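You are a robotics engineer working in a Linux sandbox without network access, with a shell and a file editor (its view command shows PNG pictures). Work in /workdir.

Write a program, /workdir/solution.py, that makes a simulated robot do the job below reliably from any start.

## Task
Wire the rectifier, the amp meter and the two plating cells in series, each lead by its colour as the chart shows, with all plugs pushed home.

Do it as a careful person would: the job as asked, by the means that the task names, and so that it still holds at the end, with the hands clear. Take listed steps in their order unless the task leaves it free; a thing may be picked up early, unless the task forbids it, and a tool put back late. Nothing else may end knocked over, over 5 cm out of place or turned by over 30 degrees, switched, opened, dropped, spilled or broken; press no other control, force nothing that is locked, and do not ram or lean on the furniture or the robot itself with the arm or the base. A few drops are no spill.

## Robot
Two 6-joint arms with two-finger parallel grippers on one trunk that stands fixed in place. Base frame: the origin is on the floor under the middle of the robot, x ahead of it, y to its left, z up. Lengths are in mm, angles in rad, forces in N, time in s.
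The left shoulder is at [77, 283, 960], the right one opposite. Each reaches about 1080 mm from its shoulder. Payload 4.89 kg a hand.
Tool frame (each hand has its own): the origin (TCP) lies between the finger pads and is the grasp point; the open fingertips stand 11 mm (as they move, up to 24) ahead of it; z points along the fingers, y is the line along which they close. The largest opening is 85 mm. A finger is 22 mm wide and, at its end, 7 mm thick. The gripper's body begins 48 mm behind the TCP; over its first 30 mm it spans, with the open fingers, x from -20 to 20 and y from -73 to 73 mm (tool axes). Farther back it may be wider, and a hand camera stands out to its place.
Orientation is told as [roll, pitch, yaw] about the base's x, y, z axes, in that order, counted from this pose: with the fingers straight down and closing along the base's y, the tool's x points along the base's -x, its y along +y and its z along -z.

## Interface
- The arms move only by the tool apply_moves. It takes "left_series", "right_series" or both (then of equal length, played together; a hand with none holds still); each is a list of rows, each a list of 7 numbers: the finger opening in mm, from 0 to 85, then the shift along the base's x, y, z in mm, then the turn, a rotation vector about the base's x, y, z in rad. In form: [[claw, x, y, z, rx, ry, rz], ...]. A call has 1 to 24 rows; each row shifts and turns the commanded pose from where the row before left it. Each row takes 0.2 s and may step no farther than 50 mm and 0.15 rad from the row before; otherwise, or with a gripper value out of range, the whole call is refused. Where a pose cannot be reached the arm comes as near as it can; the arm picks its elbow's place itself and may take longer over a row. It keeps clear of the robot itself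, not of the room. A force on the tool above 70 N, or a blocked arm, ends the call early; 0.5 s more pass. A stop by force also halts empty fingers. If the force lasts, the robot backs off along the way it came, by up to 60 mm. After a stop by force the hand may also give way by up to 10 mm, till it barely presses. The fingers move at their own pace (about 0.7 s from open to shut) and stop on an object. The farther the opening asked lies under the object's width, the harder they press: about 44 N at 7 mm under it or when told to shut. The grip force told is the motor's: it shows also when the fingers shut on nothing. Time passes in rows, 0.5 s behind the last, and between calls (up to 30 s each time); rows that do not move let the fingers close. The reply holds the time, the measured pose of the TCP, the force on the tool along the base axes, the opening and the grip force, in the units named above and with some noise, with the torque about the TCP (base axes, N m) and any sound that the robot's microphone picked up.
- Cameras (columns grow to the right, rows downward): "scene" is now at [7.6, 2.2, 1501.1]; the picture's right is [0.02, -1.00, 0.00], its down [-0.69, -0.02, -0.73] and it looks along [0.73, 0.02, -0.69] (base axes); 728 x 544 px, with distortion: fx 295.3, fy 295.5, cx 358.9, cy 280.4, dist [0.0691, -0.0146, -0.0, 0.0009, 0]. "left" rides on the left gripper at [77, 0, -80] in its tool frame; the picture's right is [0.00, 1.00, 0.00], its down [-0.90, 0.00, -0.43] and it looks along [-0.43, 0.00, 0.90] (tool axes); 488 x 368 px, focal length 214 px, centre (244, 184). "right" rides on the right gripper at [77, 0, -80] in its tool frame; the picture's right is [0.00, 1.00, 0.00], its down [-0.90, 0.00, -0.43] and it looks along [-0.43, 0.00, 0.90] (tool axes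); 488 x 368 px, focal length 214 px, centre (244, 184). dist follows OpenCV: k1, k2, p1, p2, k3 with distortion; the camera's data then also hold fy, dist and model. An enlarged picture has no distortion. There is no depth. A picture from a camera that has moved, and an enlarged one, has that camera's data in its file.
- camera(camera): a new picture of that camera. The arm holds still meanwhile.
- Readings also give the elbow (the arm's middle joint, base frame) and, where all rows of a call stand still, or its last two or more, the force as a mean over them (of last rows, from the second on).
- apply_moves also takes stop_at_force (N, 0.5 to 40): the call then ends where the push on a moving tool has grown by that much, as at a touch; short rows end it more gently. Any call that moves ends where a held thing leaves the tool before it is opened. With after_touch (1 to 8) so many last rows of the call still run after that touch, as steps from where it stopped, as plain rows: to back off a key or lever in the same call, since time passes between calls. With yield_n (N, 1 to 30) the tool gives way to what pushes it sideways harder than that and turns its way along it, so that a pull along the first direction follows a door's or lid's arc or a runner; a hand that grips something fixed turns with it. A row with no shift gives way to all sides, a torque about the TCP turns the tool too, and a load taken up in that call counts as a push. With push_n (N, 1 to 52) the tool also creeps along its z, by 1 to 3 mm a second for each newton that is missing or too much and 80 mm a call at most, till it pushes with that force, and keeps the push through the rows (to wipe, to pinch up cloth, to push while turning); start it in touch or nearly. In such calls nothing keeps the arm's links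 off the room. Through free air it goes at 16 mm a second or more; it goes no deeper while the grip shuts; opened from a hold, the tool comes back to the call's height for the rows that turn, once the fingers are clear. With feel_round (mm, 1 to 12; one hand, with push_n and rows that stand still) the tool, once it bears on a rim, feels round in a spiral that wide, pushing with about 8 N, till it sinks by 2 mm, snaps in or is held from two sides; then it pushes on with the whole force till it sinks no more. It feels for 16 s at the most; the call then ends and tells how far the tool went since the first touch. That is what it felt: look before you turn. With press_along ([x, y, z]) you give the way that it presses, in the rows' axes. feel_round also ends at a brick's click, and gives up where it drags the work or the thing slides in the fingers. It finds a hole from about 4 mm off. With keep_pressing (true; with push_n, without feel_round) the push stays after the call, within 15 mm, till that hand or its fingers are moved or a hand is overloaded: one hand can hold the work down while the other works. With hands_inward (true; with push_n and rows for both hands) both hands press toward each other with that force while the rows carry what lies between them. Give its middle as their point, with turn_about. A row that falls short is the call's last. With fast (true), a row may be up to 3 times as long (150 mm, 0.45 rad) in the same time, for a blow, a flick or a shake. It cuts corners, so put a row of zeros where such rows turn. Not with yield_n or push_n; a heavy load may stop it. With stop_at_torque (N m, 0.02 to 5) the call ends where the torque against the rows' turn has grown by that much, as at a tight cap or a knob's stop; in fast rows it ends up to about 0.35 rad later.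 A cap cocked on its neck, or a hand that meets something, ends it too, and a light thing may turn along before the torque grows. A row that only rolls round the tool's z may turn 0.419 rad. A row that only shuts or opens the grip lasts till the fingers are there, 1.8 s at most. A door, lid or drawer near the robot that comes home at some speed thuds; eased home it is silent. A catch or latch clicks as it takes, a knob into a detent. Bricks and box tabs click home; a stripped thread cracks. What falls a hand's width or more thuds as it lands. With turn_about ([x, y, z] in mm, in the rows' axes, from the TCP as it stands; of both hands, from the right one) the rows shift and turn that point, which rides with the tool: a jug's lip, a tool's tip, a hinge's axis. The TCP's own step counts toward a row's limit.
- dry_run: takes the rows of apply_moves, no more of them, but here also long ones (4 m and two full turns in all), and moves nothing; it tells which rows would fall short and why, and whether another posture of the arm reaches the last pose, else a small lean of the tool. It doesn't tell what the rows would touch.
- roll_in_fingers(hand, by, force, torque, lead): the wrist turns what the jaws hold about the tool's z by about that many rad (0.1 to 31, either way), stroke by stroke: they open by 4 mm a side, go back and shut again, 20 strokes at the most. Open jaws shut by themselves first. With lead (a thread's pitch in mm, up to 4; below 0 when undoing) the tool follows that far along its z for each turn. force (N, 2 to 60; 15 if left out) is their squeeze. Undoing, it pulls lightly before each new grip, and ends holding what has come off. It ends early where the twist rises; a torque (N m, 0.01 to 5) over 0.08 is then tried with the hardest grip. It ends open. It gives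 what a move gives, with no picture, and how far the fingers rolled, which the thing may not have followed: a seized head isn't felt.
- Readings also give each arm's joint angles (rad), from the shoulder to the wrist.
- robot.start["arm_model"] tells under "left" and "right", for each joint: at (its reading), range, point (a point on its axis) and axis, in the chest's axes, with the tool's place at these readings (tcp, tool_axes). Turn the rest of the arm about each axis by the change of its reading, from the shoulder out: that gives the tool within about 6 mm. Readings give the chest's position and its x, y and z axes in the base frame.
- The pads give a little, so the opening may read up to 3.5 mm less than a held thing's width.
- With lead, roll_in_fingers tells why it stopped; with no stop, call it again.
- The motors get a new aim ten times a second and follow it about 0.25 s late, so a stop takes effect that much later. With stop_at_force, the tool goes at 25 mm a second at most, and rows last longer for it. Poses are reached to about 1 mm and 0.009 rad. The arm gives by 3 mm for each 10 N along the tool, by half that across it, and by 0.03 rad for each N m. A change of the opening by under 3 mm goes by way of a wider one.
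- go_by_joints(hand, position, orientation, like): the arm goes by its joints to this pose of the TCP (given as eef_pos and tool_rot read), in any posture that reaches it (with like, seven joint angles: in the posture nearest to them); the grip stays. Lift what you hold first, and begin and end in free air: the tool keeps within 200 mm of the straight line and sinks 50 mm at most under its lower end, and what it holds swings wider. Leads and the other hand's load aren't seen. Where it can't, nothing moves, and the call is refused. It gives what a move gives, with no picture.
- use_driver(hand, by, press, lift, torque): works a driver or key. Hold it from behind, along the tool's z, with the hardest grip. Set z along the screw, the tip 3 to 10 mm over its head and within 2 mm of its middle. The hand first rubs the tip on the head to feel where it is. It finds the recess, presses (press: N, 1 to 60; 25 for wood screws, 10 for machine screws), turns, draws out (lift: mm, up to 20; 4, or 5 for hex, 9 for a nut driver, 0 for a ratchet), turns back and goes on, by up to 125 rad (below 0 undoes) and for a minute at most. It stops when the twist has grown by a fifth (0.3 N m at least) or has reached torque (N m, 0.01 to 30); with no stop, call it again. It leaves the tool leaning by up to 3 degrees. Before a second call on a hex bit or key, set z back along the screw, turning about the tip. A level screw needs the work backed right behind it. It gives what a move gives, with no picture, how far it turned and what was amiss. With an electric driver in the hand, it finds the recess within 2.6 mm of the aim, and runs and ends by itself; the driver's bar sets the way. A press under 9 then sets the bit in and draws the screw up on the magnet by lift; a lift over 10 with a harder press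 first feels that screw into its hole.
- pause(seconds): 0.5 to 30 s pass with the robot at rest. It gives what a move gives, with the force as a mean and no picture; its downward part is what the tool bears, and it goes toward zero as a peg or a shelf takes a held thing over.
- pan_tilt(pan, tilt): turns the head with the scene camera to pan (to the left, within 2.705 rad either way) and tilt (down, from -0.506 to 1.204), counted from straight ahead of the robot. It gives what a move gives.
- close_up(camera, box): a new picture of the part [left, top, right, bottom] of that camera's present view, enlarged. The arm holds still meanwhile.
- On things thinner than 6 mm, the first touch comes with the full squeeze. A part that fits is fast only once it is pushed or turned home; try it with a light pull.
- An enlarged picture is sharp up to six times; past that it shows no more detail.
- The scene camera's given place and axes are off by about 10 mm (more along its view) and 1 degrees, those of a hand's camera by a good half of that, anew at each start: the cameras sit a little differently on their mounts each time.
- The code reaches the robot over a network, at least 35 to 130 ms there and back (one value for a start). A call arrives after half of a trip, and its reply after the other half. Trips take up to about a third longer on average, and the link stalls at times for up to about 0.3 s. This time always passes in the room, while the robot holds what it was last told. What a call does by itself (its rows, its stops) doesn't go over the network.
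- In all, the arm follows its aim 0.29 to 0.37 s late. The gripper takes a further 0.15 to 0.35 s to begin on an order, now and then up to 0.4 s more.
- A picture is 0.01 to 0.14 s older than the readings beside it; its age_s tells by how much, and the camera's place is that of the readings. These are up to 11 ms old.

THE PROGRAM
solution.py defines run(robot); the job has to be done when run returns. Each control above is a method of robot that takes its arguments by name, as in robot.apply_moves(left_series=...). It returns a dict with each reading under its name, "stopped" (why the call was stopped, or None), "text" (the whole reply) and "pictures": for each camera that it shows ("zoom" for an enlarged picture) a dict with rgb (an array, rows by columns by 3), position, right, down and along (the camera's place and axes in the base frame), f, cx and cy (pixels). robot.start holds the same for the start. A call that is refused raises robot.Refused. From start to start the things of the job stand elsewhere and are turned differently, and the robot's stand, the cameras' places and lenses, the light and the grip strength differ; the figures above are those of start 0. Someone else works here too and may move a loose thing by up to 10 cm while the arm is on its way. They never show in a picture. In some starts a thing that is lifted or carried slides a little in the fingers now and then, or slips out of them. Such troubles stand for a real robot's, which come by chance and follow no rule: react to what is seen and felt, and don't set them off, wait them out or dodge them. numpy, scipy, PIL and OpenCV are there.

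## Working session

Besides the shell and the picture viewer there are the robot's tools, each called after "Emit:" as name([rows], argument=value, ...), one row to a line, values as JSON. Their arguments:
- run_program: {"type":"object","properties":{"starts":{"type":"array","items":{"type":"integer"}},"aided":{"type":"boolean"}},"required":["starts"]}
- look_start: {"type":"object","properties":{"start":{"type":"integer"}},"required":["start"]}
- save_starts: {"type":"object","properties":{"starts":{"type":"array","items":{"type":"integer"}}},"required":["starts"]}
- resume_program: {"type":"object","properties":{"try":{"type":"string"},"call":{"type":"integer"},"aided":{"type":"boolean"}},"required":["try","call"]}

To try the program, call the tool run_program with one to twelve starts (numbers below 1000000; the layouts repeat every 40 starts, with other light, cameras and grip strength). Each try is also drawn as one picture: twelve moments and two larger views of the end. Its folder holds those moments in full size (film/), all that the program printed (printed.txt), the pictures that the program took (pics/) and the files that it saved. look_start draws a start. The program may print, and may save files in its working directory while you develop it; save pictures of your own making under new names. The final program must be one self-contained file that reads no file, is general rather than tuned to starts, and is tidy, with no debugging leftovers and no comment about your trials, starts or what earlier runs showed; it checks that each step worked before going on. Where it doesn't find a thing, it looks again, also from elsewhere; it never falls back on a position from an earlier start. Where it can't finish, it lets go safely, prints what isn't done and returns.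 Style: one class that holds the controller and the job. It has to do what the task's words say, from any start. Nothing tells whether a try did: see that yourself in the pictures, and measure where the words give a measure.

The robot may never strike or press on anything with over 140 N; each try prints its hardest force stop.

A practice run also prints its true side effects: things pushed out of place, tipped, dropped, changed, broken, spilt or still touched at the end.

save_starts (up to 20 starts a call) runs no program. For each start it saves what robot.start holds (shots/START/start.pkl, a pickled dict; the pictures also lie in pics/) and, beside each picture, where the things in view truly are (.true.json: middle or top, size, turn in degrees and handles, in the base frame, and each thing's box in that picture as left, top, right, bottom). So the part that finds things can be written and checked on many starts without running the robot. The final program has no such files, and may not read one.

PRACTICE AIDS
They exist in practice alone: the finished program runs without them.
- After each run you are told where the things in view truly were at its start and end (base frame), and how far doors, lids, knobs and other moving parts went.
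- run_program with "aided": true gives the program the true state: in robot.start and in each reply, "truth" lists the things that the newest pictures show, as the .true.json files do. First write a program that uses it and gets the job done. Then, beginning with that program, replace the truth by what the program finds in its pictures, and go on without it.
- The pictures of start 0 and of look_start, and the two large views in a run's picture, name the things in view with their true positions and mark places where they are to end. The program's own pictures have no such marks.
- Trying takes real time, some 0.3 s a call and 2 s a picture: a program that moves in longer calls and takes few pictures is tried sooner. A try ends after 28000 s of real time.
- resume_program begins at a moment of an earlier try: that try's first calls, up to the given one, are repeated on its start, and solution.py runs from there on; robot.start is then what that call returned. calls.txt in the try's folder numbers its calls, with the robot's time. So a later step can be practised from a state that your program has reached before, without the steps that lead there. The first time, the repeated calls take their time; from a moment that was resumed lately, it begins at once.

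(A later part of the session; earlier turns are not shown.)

View /workdir/dev/g.png

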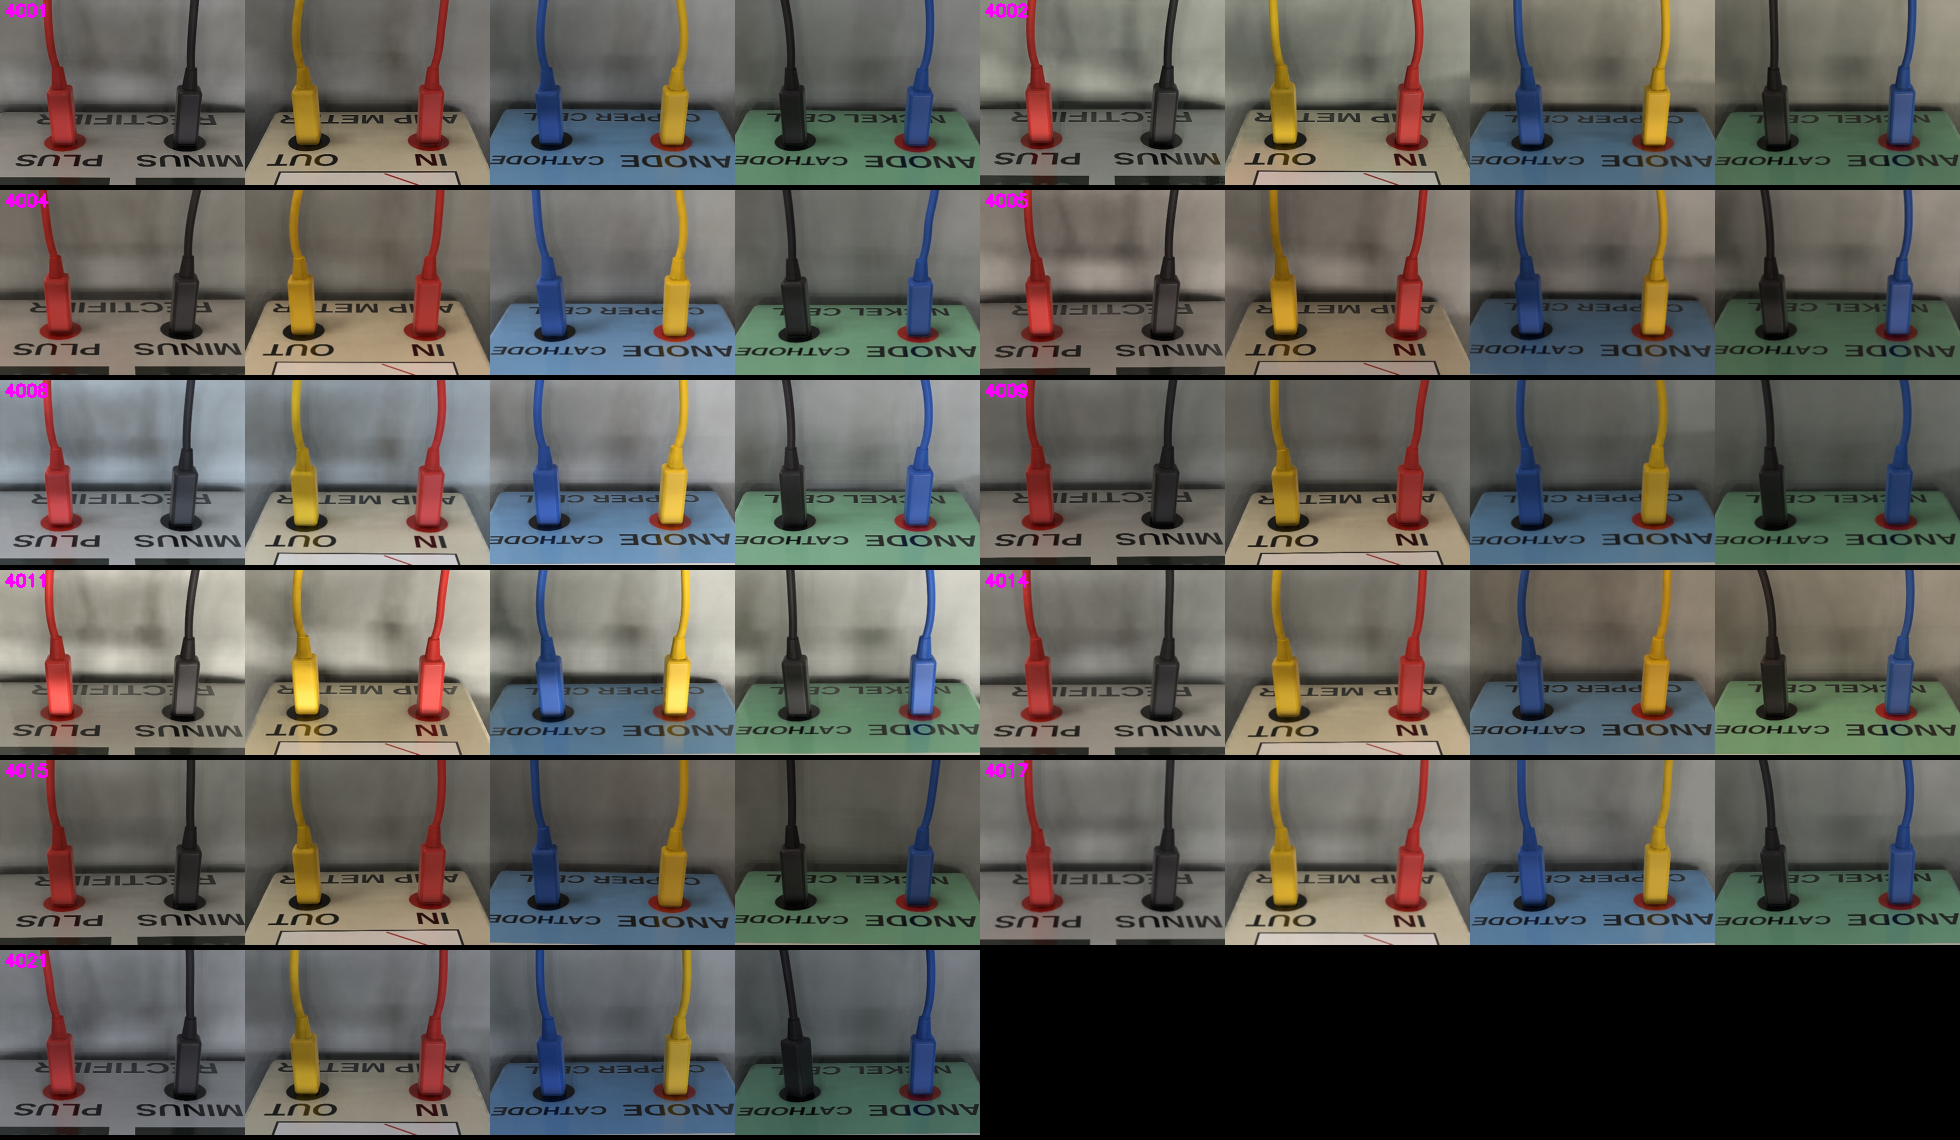

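```bash
cd /workdir && sed -n 330,900p solution.py
```

```text
                      if x or y or z], float)
    ball = radius * signs / np.linalg.norm(signs, axis=1, keepdims=True)
    corners = signs[np.all(signs != 0, 1)] * (np.array([PLUG_FRONT, PLUG_HALF, PLUG_HALF]) - radius)
    return np.vstack([corner + ball[np.all(ball * corner >= 0, 1)] for corner in corners])


PLUG_PARTS = {
    "body": rounded_body(1.45),
    "sleeve": turned_part((-PLUG_FRONT, 4.3), (-24.6, 2.8)),
    "cable": turned_part((-23.0, 2.2), (-34.0, 2.2)),
    "pin": turned_part((PLUG_FRONT, 2.0), (28.2, 2.0), (29.6, 1.4), (30.2, 0.3)),
}


def plug_axes(yaw, pitch=0.0, roll=0.0):
    return Rotation.from_euler("xyz", [roll, -pitch, yaw]).as_matrix()


def plug_angles(axes):
    """Yaw, pitch (pin up) and roll; the square body repeats every quarter turn."""
    roll, pitch, yaw = Rotation.from_matrix(axes).as_euler("xyz")
    return yaw, -pitch, wrap(4 * roll) / 4


def resting_height(roll, pitch=0.0):
    """The height of a lying plug's middle; steeply pitched, it rests on its pin."""
    half = (PLUG_HALF - 1) * (abs(np.cos(roll)) + abs(np.sin(roll))) + 1
    return max(half * np.cos(pitch) + (PLUG_FRONT - 1) * abs(np.sin(pitch)), 1 - (PLUG_TIP - 1) * np.sin(pitch))


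def alike(plug, other, within):
    """Whether two sightings put a plug in about the same pose."""
    return (np.linalg.norm(plug["centre"] - other["centre"]) < within
            and plug["axes"][:, 0] @ other["axes"][:, 0] > 0.8)


def outline(view, centre, axes, spacing):
    """Points on a plug's silhouette, their outward normals, and whether each is on the pin."""
    rims = {}
    for part, corners in PLUG_PARTS.items():
        points = centre + corners @ axes.T
        pixels = project(view, points).astype(np.float32)
        order = cv2.convexHull(pixels, returnPoints=False).ravel()
        rims[part] = points[order], pixels[order]
    size = pixel_size(view, centre)
    found = []
    for part in ("body", "sleeve", "pin"):
        points, pixels = rims[part]
        spans = np.roll(points, -1, 0) - points
        ends = np.cumsum(np.linalg.norm(np.roll(pixels, -1, 0) - pixels, axis=1)) * size
        starts = np.append(0, ends[:-1])
        marks = np.arange(spacing / 2, ends[-1], spacing)
        edge = np.searchsorted(ends, marks)
        along = points[edge] + spans[edge] * ((marks - starts[edge]) / (ends - starts)[edge])[:, None]
        normals = np.cross(spans[edge], along - view["eye"])
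        normals /= np.linalg.norm(normals, axis=1, keepdims=True)
        normals *= np.sign(np.sum(normals * (along - points.mean(0)), 1))[:, None]
        outside = project(view, along + 0.7 * normals)
        free = np.all([beyond(rims[other][1], outside) for other in rims if other != part], 0)
        found.append((along[free], normals[free], np.full(free.sum(), part == "pin")))
    return tuple(np.concatenate(column) for column in zip(*found))


def beyond(hull, pixels):
    """Which of the pixels lie outside a convex outline (as cv2.convexHull orders it)."""
    spans = np.roll(hull, -1, 0) - hull
    to = pixels[..., None, :] - hull
    return (spans[:, 0] * to[..., 1] - spans[:, 1] * to[..., 0]).min(-1) < 0


def plug_score(view, colour, points, normals, on_pin, gap, full=0.75):
    """From 0 to 1: how well an outline (or each of a stack of them) lies on a plug
    whose colour stands out by `full`."""
    body = contrast(view, colour, points[..., ~on_pin, :], normals[~on_pin], gap, 0.4 * full).mean(-1)
    if not on_pin.any():
        return 0.9 * body
    return 0.8 * body + 0.2 * contrast(view, "brass", points[..., on_pin, :], normals[on_pin], gap).mean(-1)


def fit_plug(view, colour, centre, axes, expect, reaches, keep=None):
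    """Refine a plug's pose on its outline.

    `expect(centre, axes)` gives six directions of change (shift and turn, as columns),
    how far along each the likely pose lies, and how firmly.  `keep` picks outline points.
    Gives the pose and, from 0 to 1, how well each point of the outline fits.
    """
    for reach in reaches:
        size = pixel_size(view, centre)
        noise = 0.25 * size + 0.1
        points, normals, on_pin = outline(view, centre, axes, max(size, 0.4))
        used = np.ones(len(points), bool) if keep is None else keep(points, normals, on_pin)
        rows = []
        for name, part in ((colour, used & ~on_pin), ("brass", used & on_pin)):
            if part.any():
                at, out = points[part], normals[part]
                offsets, weights = edge_offsets(view, name, at, out, max(reach, 2 * size))
                rows.append((np.hstack([out, np.cross(at - centre, out)]), offsets + EDGE_BIAS * size, weights))
        if not rows:
            return centre, axes, np.zeros(1)
        jacobian, offsets, weights = (np.concatenate(part) for part in zip(*rows))
        ways, prior, spread = expect(centre, axes)
        step = ways @ robust_step(jacobian @ ways, offsets, weights / 5, noise, prior, spread)
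        centre, axes = centre + step[:3], turned(step[3:]) @ axes
    return centre, axes, weights * (np.abs(offsets - jacobian @ step) < 2 * noise + 0.1)


def both_ways(axes):
    return np.kron(np.eye(2), axes)


def lying_on(bench, likely_pitch):
    """What to expect of a plug on the bench."""
    def expect(centre, axes):
        yaw, pitch, roll = plug_angles(axes)
        prior = [0, 0, bench + resting_height(roll, pitch) - centre[2], 0, pitch - likely_pitch, 0]
        spread = [10, 10, 0.3, 0.15, 0.015 + abs(likely_pitch) / 3, 0.5]
        return both_ways(plug_axes(yaw)), np.array(prior), np.array(spread)
    return expect


def find_plugs(view, colour, low, high, bench, covers, shades):
    """Plugs of one colour lying in an area, the clearest first.  `covers` are outlines to skip;
    within the outlines of `shades` only a very clear plug counts."""
    grid = level_grid(low, high, bench + PLUG_HALF, 1.5)
    if np.isnan(sample(view, colour, grid)).all():
        return []
    painted = without_others(view, colour, grid)
    flat = np.fmax(sample(painted, colour, grid), 0)
    core = cv2.erode(flat, cv2.getStructuringElement(cv2.MORPH_ELLIPSE, (5, 5)))
    ground = cv2.morphologyEx(flat, cv2.MORPH_OPEN, np.ones((19, 19)))
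    lump = cv2.GaussianBlur(np.maximum(core - ground, 0), (0, 0), 2.5)
    spots = [grid[index].astype(float) for index in peaks(lump, 17, 0.12, 60)]
    lit, shaded, plugs = [], [], []
    for spot in spots:
        pixel = project(view, spot)
        if all(beyond(cover, pixel) for cover in covers):
            (lit if all(beyond(shade, pixel) for shade in shades) else shaded).append(spot)
    for some, least in ((lit[:8], 0.4), (shaded[:3], SHADED_SCORE)):
        for spot in some:
            plug = settle_plug(painted, colour, spot, bench)
            if 0.4 < plug["score"] < 0.85:
                plug = max(plug, settle_plug(view, colour, spot, bench), key=lambda fit: fit["score"])
            if plug["score"] > least:
                plugs.append(plug)
    plugs.sort(key=lambda plug: -plug["score"])
    return [plug for k, plug in enumerate(plugs)
            if all(np.linalg.norm(plug["centre"] - other["centre"]) > 11 for other in plugs[:k])]


def standing_out(view, colour, spot):
    """The layer's value round a spot, and by how much a plug at the spot rises over that."""
    around = sample(view, colour, spot + level_grid((-20, -20), (20.1, 20.1), 0, 2.0))
    if np.isnan(around[10, 10]):
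        return 0.0, 0.75
    ground = np.nanmedian(around)
    return ground, max(np.nanmax(around[7:14, 7:14]) - ground, 0.75)


def settle_plug(view, colour, spot, bench):
    """The plug pose that best explains a lump of its colour: level, or else with its rear end
    held up by its lead."""
    _, full = standing_out(view, colour, spot)
    shifts = level_grid((-16, -6), (16.1, 6.1), 0, 2.0).reshape(-1, 3)

    def guess(yaw, pitch):
        ray = spot - view["eye"]
        middle = view["eye"] + ray * (bench + resting_height(0, pitch) - view["eye"][2]) / ray[2]
        points, normals, on_pin = outline(view, middle, plug_axes(yaw, pitch), 2.2)
        moved = shifts @ plug_axes(yaw).T
        scores = plug_score(view, colour, points + moved[:, None], normals, on_pin, 2.2, full)
        return scores.max(), yaw, middle + moved[scores.argmax()]

    def refine(start, pitch, roll):
        centre, axes, _ = fit_plug(view, colour, start[2], plug_axes(start[1], pitch, roll),
                                   lying_on(bench, pitch), (3.5, 2.5, 2.0, 1.5))
        return {"colour": colour, "centre": centre, "axes": axes,
                "score": plug_likeness(view, colour, centre, axes) - 0.07 * (pitch < 0)}

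    guesses = sorted((guess(yaw, 0.0) for yaw in np.arange(-np.pi, np.pi, np.pi / 15)), key=lambda other: -other[0])
    best = guesses[0]
    rival = next(other for other in guesses if abs(wrap(other[1] - best[1])) > 1.2)
    plugs = [refine(best, 0.0, 0.0), refine(best, 0.0, np.pi / 4), refine(rival, 0.0, 0.0)]
    level = max(plugs, key=lambda plug: plug["score"])
    if 0.4 < level["score"] < 0.82:
        yaws = plug_angles(level["axes"])[0] + np.arange(-2, 3) * 0.17
        for pitch in (-0.3, -0.55):
            start = max((guess(yaw, pitch) for yaw in yaws), key=lambda other: other[0])
            plugs += [refine(start, pitch, roll) for roll in (-0.4, 0.4)]
    return max(plugs, key=lambda plug: plug["score"])


def plug_likeness(view, colour, centre, axes):
    """From 0 to 1: how well a plug at this pose explains the picture, with its edges, its
    sleeve and its filled body."""
    ground, full = standing_out(view, colour, centre)
    gap = max(1.4 * pixel_size(view, centre), 1.2)
    edges = plug_score(view, colour, *outline(view, centre, axes, 1.0), gap, full)
    behind, before = (sample(view, colour, centre + np.linspace(*span, 5)[:, None] * axes[:, 0]).mean()
                      for span in ((-18, -28), (24, 36)))
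    top = sample(view, colour, centre + level_grid((-12, -4.5), (12.1, 4.6), PLUG_HALF / 2, 1.5) @ axes.T)
    filled = np.clip(np.nan_to_num(top - ground) / (0.6 * full), 0, 1).mean()
    return float((0.8 * edges + 0.2 * np.tanh(np.nan_to_num(behind - before) / (0.4 * full))) * (1 + filled) / 2)


def fit_held(view, colour, tool, opening):
    """The pose of the plug between the fingers of a hand at `tool`, and how well it fits."""
    place, hand = tool
    fingers = [cv2.convexHull(project(view, place + np.array(
        [[x, side * y, z] for x in (-11, 11) for y in (opening / 2, 20) for z in (-14, 24)])
        @ hand.T).astype(np.float32))[:, 0] for side in (LEFT, RIGHT)]

    def clear_of_fingers(points, normals, _):
        outside = project(view, points + 0.6 * normals)
        return beyond(fingers[0], outside) & beyond(fingers[1], outside)

    level = hand @ tool_axes(0, GRASP_TILT).T
    usual = place + hand @ GRASP_REACH

    def between_pads(centre, axes):
        ways = np.column_stack([axes[:, 0], hand[:, 1], np.cross(axes[:, 0], hand[:, 1])])
        prior = np.append((usual - centre) @ ways, np.cross(axes[:, 0], level[:, 0]) @ ways)
        return both_ways(ways), prior, np.array([4, 1.0, 3, 0.1, 0.15, 0.03])

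    def likelihood(fit):
        centre, axes, fits = fit
        strangeness = np.linalg.norm(centre - usual) / 8 + np.linalg.norm(axes[:, 0] - level[:, 0]) / 0.35
        return fits.sum() * fits.mean() * (1 - 0.08 * strangeness)

    shifts = np.array([[x, 0, z] for x in np.arange(-10, 10.1, 1) for z in np.arange(-7, 7.1, 1)])
    near = np.linalg.norm(shifts, axis=1) < 2.5
    shifts = shifts @ level.T
    roll = np.pi / 4 - np.arccos(np.clip(opening / PLUG_DIAGONAL, 0, 1))
    guesses = []
    for pitch in np.arange(-6, 7) * 0.07:
        for turn in (roll, -roll) if opening > 2 * PLUG_HALF + 0.6 else (0.0,):
            axes = level @ plug_axes(0, pitch, turn)
            points, normals, on_pin = outline(view, usual, axes, 0.8)
            used = clear_of_fingers(points, normals, on_pin)
            scores = plug_score(view, colour, points[used] + shifts[:, None], normals[used], on_pin[used], 0.8)
            guesses.append((usual + shifts[scores.argmax()], axes))
            if abs(pitch) < 0.15:
                guesses.append((usual + shifts[near][scores[near].argmax()], axes))
    return max((fit_plug(view, colour, centre, axes, between_pads, (2.0, 1.2, 0.7, 0.5), clear_of_fingers)
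                for centre, axes in guesses), key=likelihood)


def seated_gap(view, colour, socket, yaw):
    """How far the plug of this colour stands out of a socket; infinite if there is none.

    It is told from the plug's rear half, which shows against the plain bench.
    """
    along = ahead(yaw)
    home = socket - PLUG_SEAT * along
    view = without_others(view, colour, level_grid(home - (35, 25, 0), home + (-5, 25, 0), home[2], 2.0))
    gaps = np.arange(-3.0, PLUG_TIP - PLUG_FRONT, 0.5)
    guesses = []
    for roll in np.arange(-1, 3) * np.pi / 8:
        for swing in (-0.06, 0, 0.06):
            axes = plug_axes(yaw + swing, 0, roll)
            centre = socket - PLUG_SEAT * axes[:, 0]
            points, normals, _ = outline(view, centre, axes, 0.6)
            rear = (points - centre) @ along < 0
            points, normals = points[rear], normals[rear]
            fits = contrast(view, colour, points - gaps[:, None, None] * along, normals, 0.8)
            scores = np.average(fits, 1, 1 + 4 * (normals @ along) ** 2)
            guesses.append((scores.max(), centre - gaps[scores.argmax()] * along, axes))
    score, centre, axes = max(guesses, key=lambda guess: guess[0])
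    if score < 0.45:
        return np.inf

    def in_socket(centre, axes):
        ways = plug_axes(yaw)
        prior = np.append((home - centre) @ ways, np.cross(axes[:, 0], along) @ ways)
        return both_ways(ways), prior, np.array([20, 1.0, 0.05, 0.5, 0.005, 0.05])

    centre, _, _ = fit_plug(view, colour, centre, axes, in_socket, (1.2, 0.8),
                            lambda points, normals, on_pin: (points - centre) @ along < 0)
    return float((home - centre) @ along)


def fit_head_mount(view, seen, faces):
    """The head camera's error on its mount, from sockets whose places are known."""
    places = np.array([socket_place(faces[name], side) for name in seen for side in (LEFT, RIGHT)])
    pixels = np.concatenate([face["pixels"] for face in seen.values()])
    spread = np.array([8, 8, 8, 0.015, 0.015, 0.015])
    return least_squares(
        lambda x: np.append(project(make_view(view["picture"], x), places) - pixels, 0.7 * x / spread),
        np.zeros(6), loss="cauchy", f_scale=2.0, x_scale=spread).x


# ---------------------------------------------------------------- room for the hand

def box_block(name, face, bench):
    """A box as a block: its middle, axes and half sizes."""
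    width, height = BOXES[name][:2]
    middle = np.array([*face["middle"][:2], bench + height / 2]) + BOX_DEPTH / 2 * ahead(face["yaw"])
    return middle, plug_axes(face["yaw"]), np.array([BOX_DEPTH, width, height]) / 2


def plug_blocks(plug):
    """A plug as two blocks: its body, and its pin and sleeve."""
    axes = plug_axes(plug_angles(plug["axes"])[0])
    return [(plug["centre"], axes, np.array(half)) for half in ((PLUG_FRONT, 6.5, 7.0), (PLUG_TIP, 3.0, 4.0))]


def finger_blocks(place, axes, opening):
    return [(place + axes @ (0, side * (opening / 2 + 16), -12), axes, np.array([13, 17, 37]))
            for side in (LEFT, RIGHT)]


def block_outline(view, block):
    middle, axes, half = block
    corners = np.array([[x, y, z] for x in (-1, 1) for y in (-1, 1) for z in (-1, 1)]) * half
    return cv2.convexHull(project(view, middle + corners @ axes.T).astype(np.float32))[:, 0]


def hand_points(opening):
    """Points on the fingers, the gripper's body and its camera, in the tool's axes."""
    inner = opening / 2
    slabs = [((-11, 11), (inner, inner + 7), 24), ((-11, 11), (inner, inner + 7), 8),
             ((-11, 11), (inner, inner + 10), -8), ((-15, 15), (inner, inner + 28), -25),
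             ((-20, 20), (0, 68), -48), ((-20, 20), (0, 68), -78), ((-42, 42), (0, 45), -85),
             ((-45, 45), (0, 45), -125), ((-45, 45), (0, 45), -170),
             ((55, 100), (0, 28), -60), ((55, 100), (0, 28), -105)]
    return np.array([[x, side * y, z] for xs, ys, z in slabs for x in np.linspace(*xs, 4)
                     for y in np.linspace(*ys, 3) for side in (LEFT, RIGHT)])


def clearance(points, blocks):
    """The least distance to the blocks as these points come straight down to their places."""
    least = np.inf
    for middle, axes, half in blocks:
        local = (points - middle) @ axes
        local[:, :2] = np.abs(local[:, :2])
        outside = local - half
        distances = np.linalg.norm(np.maximum(outside, 0), axis=1) + np.minimum(outside.max(1), 0)
        least = min(least, distances.min())
    return least


def hanging_course(face, side, other):
    """Points under a lead that hangs from this socket, as far as it bends round toward `other`."""
    socket, back = socket_place(face, side), -ahead(face["yaw"])
    span = (other - socket) @ beside(face["yaw"])
    inward, radius = np.sign(span) * beside(face["yaw"]), min(abs(span) / 2, 110)
    return np.array([socket + far * back for far in np.arange(25, 95, 7)]
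                    + [socket + 95 * back + radius * (np.sin(angle) * back + (1 - np.cos(angle)) * inward)
                       for angle in np.linspace(0, np.pi / 2, 14)])


def distance_to(points, place):
    """The level distance to the nearest of the points."""
    return min((np.linalg.norm((point - place)[:2]) for point in points), default=np.inf)


def nearness(points, place):
    """From 0 to 1: how much something at these points would be in the way of fingers at `place`."""
    return np.clip((48 - distance_to(points, place)) / 26, 0, 1)


def plan_grasp(plug, boxes, others, tried):
    """The best way to take a lying plug with the hand clear of the boxes and other plugs;
    `tried` counts the ways that have failed.

    Only a `fit` grasp can insert the plug; another serves to lay it elsewhere.  With a `slide`
    the fingers come down behind the plug and move up along it, nudging a neighbour aside.
    """
    yaw, pitch, roll = plug_angles(plug["axes"])
    bottom = plug["centre"][2] - resting_height(roll, pitch)
    ways = [(True, skew, GRASP_TILT + np.clip(pitch, -0.4, 0.3), back, slide, 12 * abs(skew) + back / 2 + slide / 7)
            for skew in (0, -0.3, 0.3) for back, slide in ((0, 0), (6, 0), (0, 28), (0, 40))]
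    ways += [(False, turn + skew, tilt, back, 0, 20 + 6 * abs(skew) + 8 * abs(tilt - GRASP_TILT) + back / 9)
             for turn in (0, np.pi) for tilt in (0, GRASP_TILT, 0.7)
             for skew, back in ((0, 0), (0, 27), (-0.6, 27), (0.6, 27))]
    grasps = []
    for way, (fit, turn, tilt, back, slide, cost) in enumerate(ways):
        heading, slide = wrap(yaw + turn), slide * ahead(yaw)
        axes = tool_axes(heading, tilt)
        for opening in (GRASP_OPENING, 20.0) if abs(np.sin(turn)) < 0.1 else (GRASP_OPENING,):
            points = np.vstack([hand_points(opening), hand_points(0)]) @ axes.T
            place = plug["centre"] - back * plug["axes"][:, 0] - axes @ GRASP_REACH
            place[2] = max(bottom + 1.4 - points[:, 2].min(), place[2] - 3)
            room = clearance(np.vstack([place + points, place - slide + points]), boxes) - 8
            landing, touching = (max(1 - clearance(at + points, others), 0) for at in (place - slide, place))
            grasps.append({"place": place, "axes": axes, "opening": opening, "slide": slide, "fit": fit,
                           "way": way, "width": 10 if back < PLUG_FRONT else CABLE_GAP, "room": room,
                           "cost": cost + (GRASP_OPENING - opening) / 8 + 12 * tried[way] + 6 * max(-room, 0)
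                           + 5 * landing + touching + 30 * max(abs(heading) - WIDEST_YAW, 0)})
    return min(grasps, key=lambda grasp: grasp["cost"])


def overhang(hanging, place, plug, aside=0.0):
    """By how much the fingers at `place` and the plug's pin are too near the hanging leads."""
    pin = min(distance_to(hanging, plug["centre"] + aside + far * plug["axes"][:, 0]) for far in (15, PLUG_TIP))
    return max(32 - distance_to(hanging, place + aside), 20 - pin)


def way_out(grasp, plug, hanging, blocks, toward):
    """The level step from a grasp to where the fingers and the plug are clear of the hanging leads."""
    fingers = grasp["place"] + 14 * UP + hand_points(0) @ grasp["axes"].T
    toward = toward / np.linalg.norm(toward)
    return min((far * ahead(angle) for far in (0, 10, 20, 30, 40) for angle in np.arange(12) * np.pi / 6),
               key=lambda aside: max(overhang(hanging, grasp["place"], plug, aside), 0)
               + 0.25 * np.linalg.norm(aside) - 0.1 * aside @ toward
               + 4 * max(6 - clearance(np.vstack([fingers + aside / 2, fingers + aside]), blocks), 0))


# ---------------------------------------------------------------- the job

class Wiring:
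    """The controller and the job.  A step that fails raises RuntimeError; the job then lets
    go, looks afresh and tries again."""

    def __init__(self, robot):
        self.robot = robot
        self.state = dict(robot.start)
        self.opening = {hand: float(self.gap(hand)) for hand in PARK}
        self.mounts = {camera: np.zeros(6) for camera in ("scene", *PARK)}
        self.bench = dict.fromkeys(self.mounts, BENCH_HEIGHT)   # as each camera measures it
        self.head_picture = robot.start["pictures"]["scene"]
        self.start_poses = {hand: self.pose(hand) for hand in PARK}
        self.faces = {}         # box -> where its face is
        self.hands = {}         # box -> the hand that serves it
        self.colours = {socket: colour for colour, sockets in CHART.items() for socket in sockets}
        self.gaps = {}          # socket with a plug in it -> how far that stands off the face
        self.pressed = set()    # the sockets whose plugs were felt to go home
        self.lying = []         # the plugs seen on the bench
        self.refuted = []       # where a plug was seen, but a hand got none
        self.misses = 0         # searches that found no plug
        self.failures = Counter()                               # by socket
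        self.tried = {socket: Counter() for socket in self.colours}     # the grasps that failed
        self.among_leads = set()    # the hands that have been down, and may have caught a lead
        self.lay_at = None      # the tool's pose for setting down the held plug

    # ------------------------------------------------------------ moving

    def call(self, control, **arguments):
        reply = getattr(self.robot, control)(**arguments)
        self.state.update(reply)
        return reply

    def pose(self, hand):
        axes = Rotation.from_euler("xyz", self.state[hand + "_tool_rot"]).as_matrix() @ TOOL_DOWN
        return np.array(self.state[hand + "_eef_pos"], float), axes

    def load(self, hand):
        """The force and the torque (N mm) on the tool."""
        return np.array([self.state[hand + "_contact_force"], self.state[hand + "_moment"]]) * [[1], [1000]]

    def row(self, hand, shift=(0, 0, 0), turn=(0, 0, 0)):
        return [min(self.opening[hand], 85.0), *map(float, shift), *map(float, turn)]

    def play(self, hand, rows, **options):
        """Run rows; False if they were stopped."""
        return not any(self.call("apply_moves", **{hand + "_series": rows[first:first + 24]},
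                                 **options)["stopped"] for first in range(0, len(rows), 24))

    def move(self, hand, place, axes=None, guard=None):
        """Go straight to a pose and settle; False if stopped or short.  `guard` is the force
        to stop at.  The hand turns by way of facing ahead, never round the back."""
        last = tool_angles(self.pose(hand)[1] if axes is None else axes)
        for _ in range(2):
            here, now = self.pose(hand)
            first = tool_angles(now)
            count = int(max(np.linalg.norm(place - here) / 40, np.abs(last - first).sum() / 0.14)) + 1
            steps = [tool_axes(*angles) for angles in np.linspace(first, last, count + 1)]
            rows = [self.row(hand, (place - here) / count, Rotation.from_matrix(after @ before.T).as_rotvec())
                    for before, after in zip(steps, steps[1:])]
            if not self.play(hand, rows + [self.row(hand)], **({"stop_at_force": guard} if guard else {})):
                return False
            short = np.linalg.norm(self.pose(hand)[0] - place)
            if short < 2.5 or (guard and np.linalg.norm(self.load(hand)[0]) > guard):
                break
        return short < 4

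    def grip(self, hand, opening):
        self.opening[hand] = float(opening)
        self.play(hand, [self.row(hand)])

    def gap(self, hand):
        return self.state[hand + "_finger_gap"]

    def holding(self, hand, width=CABLE_GAP):
        return self.opening[hand] in GRIP_STEPS and self.gap(hand) > self.opening[hand] + width

    def over_bench(self, hand, place, height):
        return np.append(place[:2], self.bench[hand] + height)

    def withdraw(self, hand):
        """Take the empty hand up out of the leads.  Opened wide, it sheds one that it has caught."""
        here = self.pose(hand)[0]
        for back, left in ((0, 0), (0, 0), (25, 0), (40, -40), (40, 40), (90, -70), (90, 70)):
            spot = here + (-back, left, 0)
            self.move(hand, self.over_bench(hand, spot, 140), guard=CARRY_GUARD - 1)
            place, axes = self.pose(hand)
            if self.state["stopped"] and clearance(place + hand_points(85) @ axes.T, sum(self.blocks(hand), [])) < 10:
                continue
            self.grip(hand, 85)
            self.move(hand, self.over_bench(hand, spot - 50 * ahead(0), TAUT_HEIGHT), guard=SNAG_GUARD)
            if not self.state["stopped"]:
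                self.among_leads.discard(hand)
                return
        raise RuntimeError("something holds the %s hand down" % hand)

    def rise(self, hand):
        """Take the hand up till it is clear of the boxes and the leads."""
        here = self.pose(hand)[0]
        if hand in self.among_leads:
            self.withdraw(hand)
        elif here[2] < self.bench[hand] + CLEAR_HEIGHT - 10:
            self.move(hand, self.over_bench(hand, here, CLEAR_HEIGHT))

    def travel(self, hand, place, axes):
        """Bring the empty hand to a pose, or as near as it reaches, from above."""
        self.rise(hand)
        over = np.append(place[:2], max(place[2], self.bench[hand] + CLEAR_HEIGHT))
        self.move(hand, over, axes)
        if over[2] > place[2] and not self.state["stopped"]:
            self.move(hand, place, axes, guard=15)
        if self.state["stopped"]:
            raise RuntimeError("the %s hand met something on its way" % hand)

    def carry(self, hand, place, axes=None):
        arrived = self.move(hand, place, axes, CARRY_GUARD)
        if not self.holding(hand):
            raise RuntimeError("the plug slipped out of the fingers")
        if not arrived:
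            raise RuntimeError("the plug or its lead was held back")

    def park(self, hand):
        if np.linalg.norm(self.pose(hand)[0] - PARK[hand]) > 10:
            self.rise(hand)
            self.move(hand, np.array(PARK[hand], float), tool_axes(0, 0))

    # ------------------------------------------------------------ looking

    def look(self, camera, points=None):
        """A new view; given points, it is enlarged to the part that holds them."""
        if points is None:
            picture = self.call("camera", camera=camera)["pictures"][camera]
        else:
            whole = self.head_picture if camera == "scene" else self.hand_picture(camera)
            pixels = project(make_view(whole, self.mounts[camera]), np.array(points))
            box = np.clip([pixels.min(0), pixels.max(0) + 1], 0, whole["rgb"].shape[1::-1])
            picture = self.call("close_up", camera=camera, box=box.astype(int).ravel().tolist())["pictures"]["zoom"]
        return make_view(picture, self.mounts[camera])

    def hand_picture(self, hand):
        """The hand's first picture, with its camera's data moved to where the hand is now."""
        picture = self.robot.start["pictures"][hand]
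        (start, start_axes), (place, axes) = self.start_poses[hand], self.pose(hand)
        turn = axes @ start_axes.T
        return dict(picture, position=place + turn @ (picture["position"] - start),
                    **{name: turn @ picture[name] for name in ("right", "down", "along")})

    def overview(self, low, high):
        """This part of the bench from the head."""
        return self.look("scene", [[x, y, BENCH_HEIGHT + z] for x in (low[0], high[0])
                                   for y in (low[1], high[1]) for z in (0, 80)])

    def turn_head(self, pan, tilt):
        self.call("pan_tilt", pan=pan, tilt=tilt)
        self.call("pause", seconds=0.5)
        self.head_picture = self.look("scene")["picture"]

    def see_faces(self, camera, view, low, high, slack=2.5):
        faces = find_faces(view, low, high, self.bench[camera] + SOCKET_HEIGHT, slack)
        return name_faces(faces, self.faces)

    def work_area(self, front, back, sides):
        middles = np.array([face["middle"][:2] for face in self.faces.values()])
```

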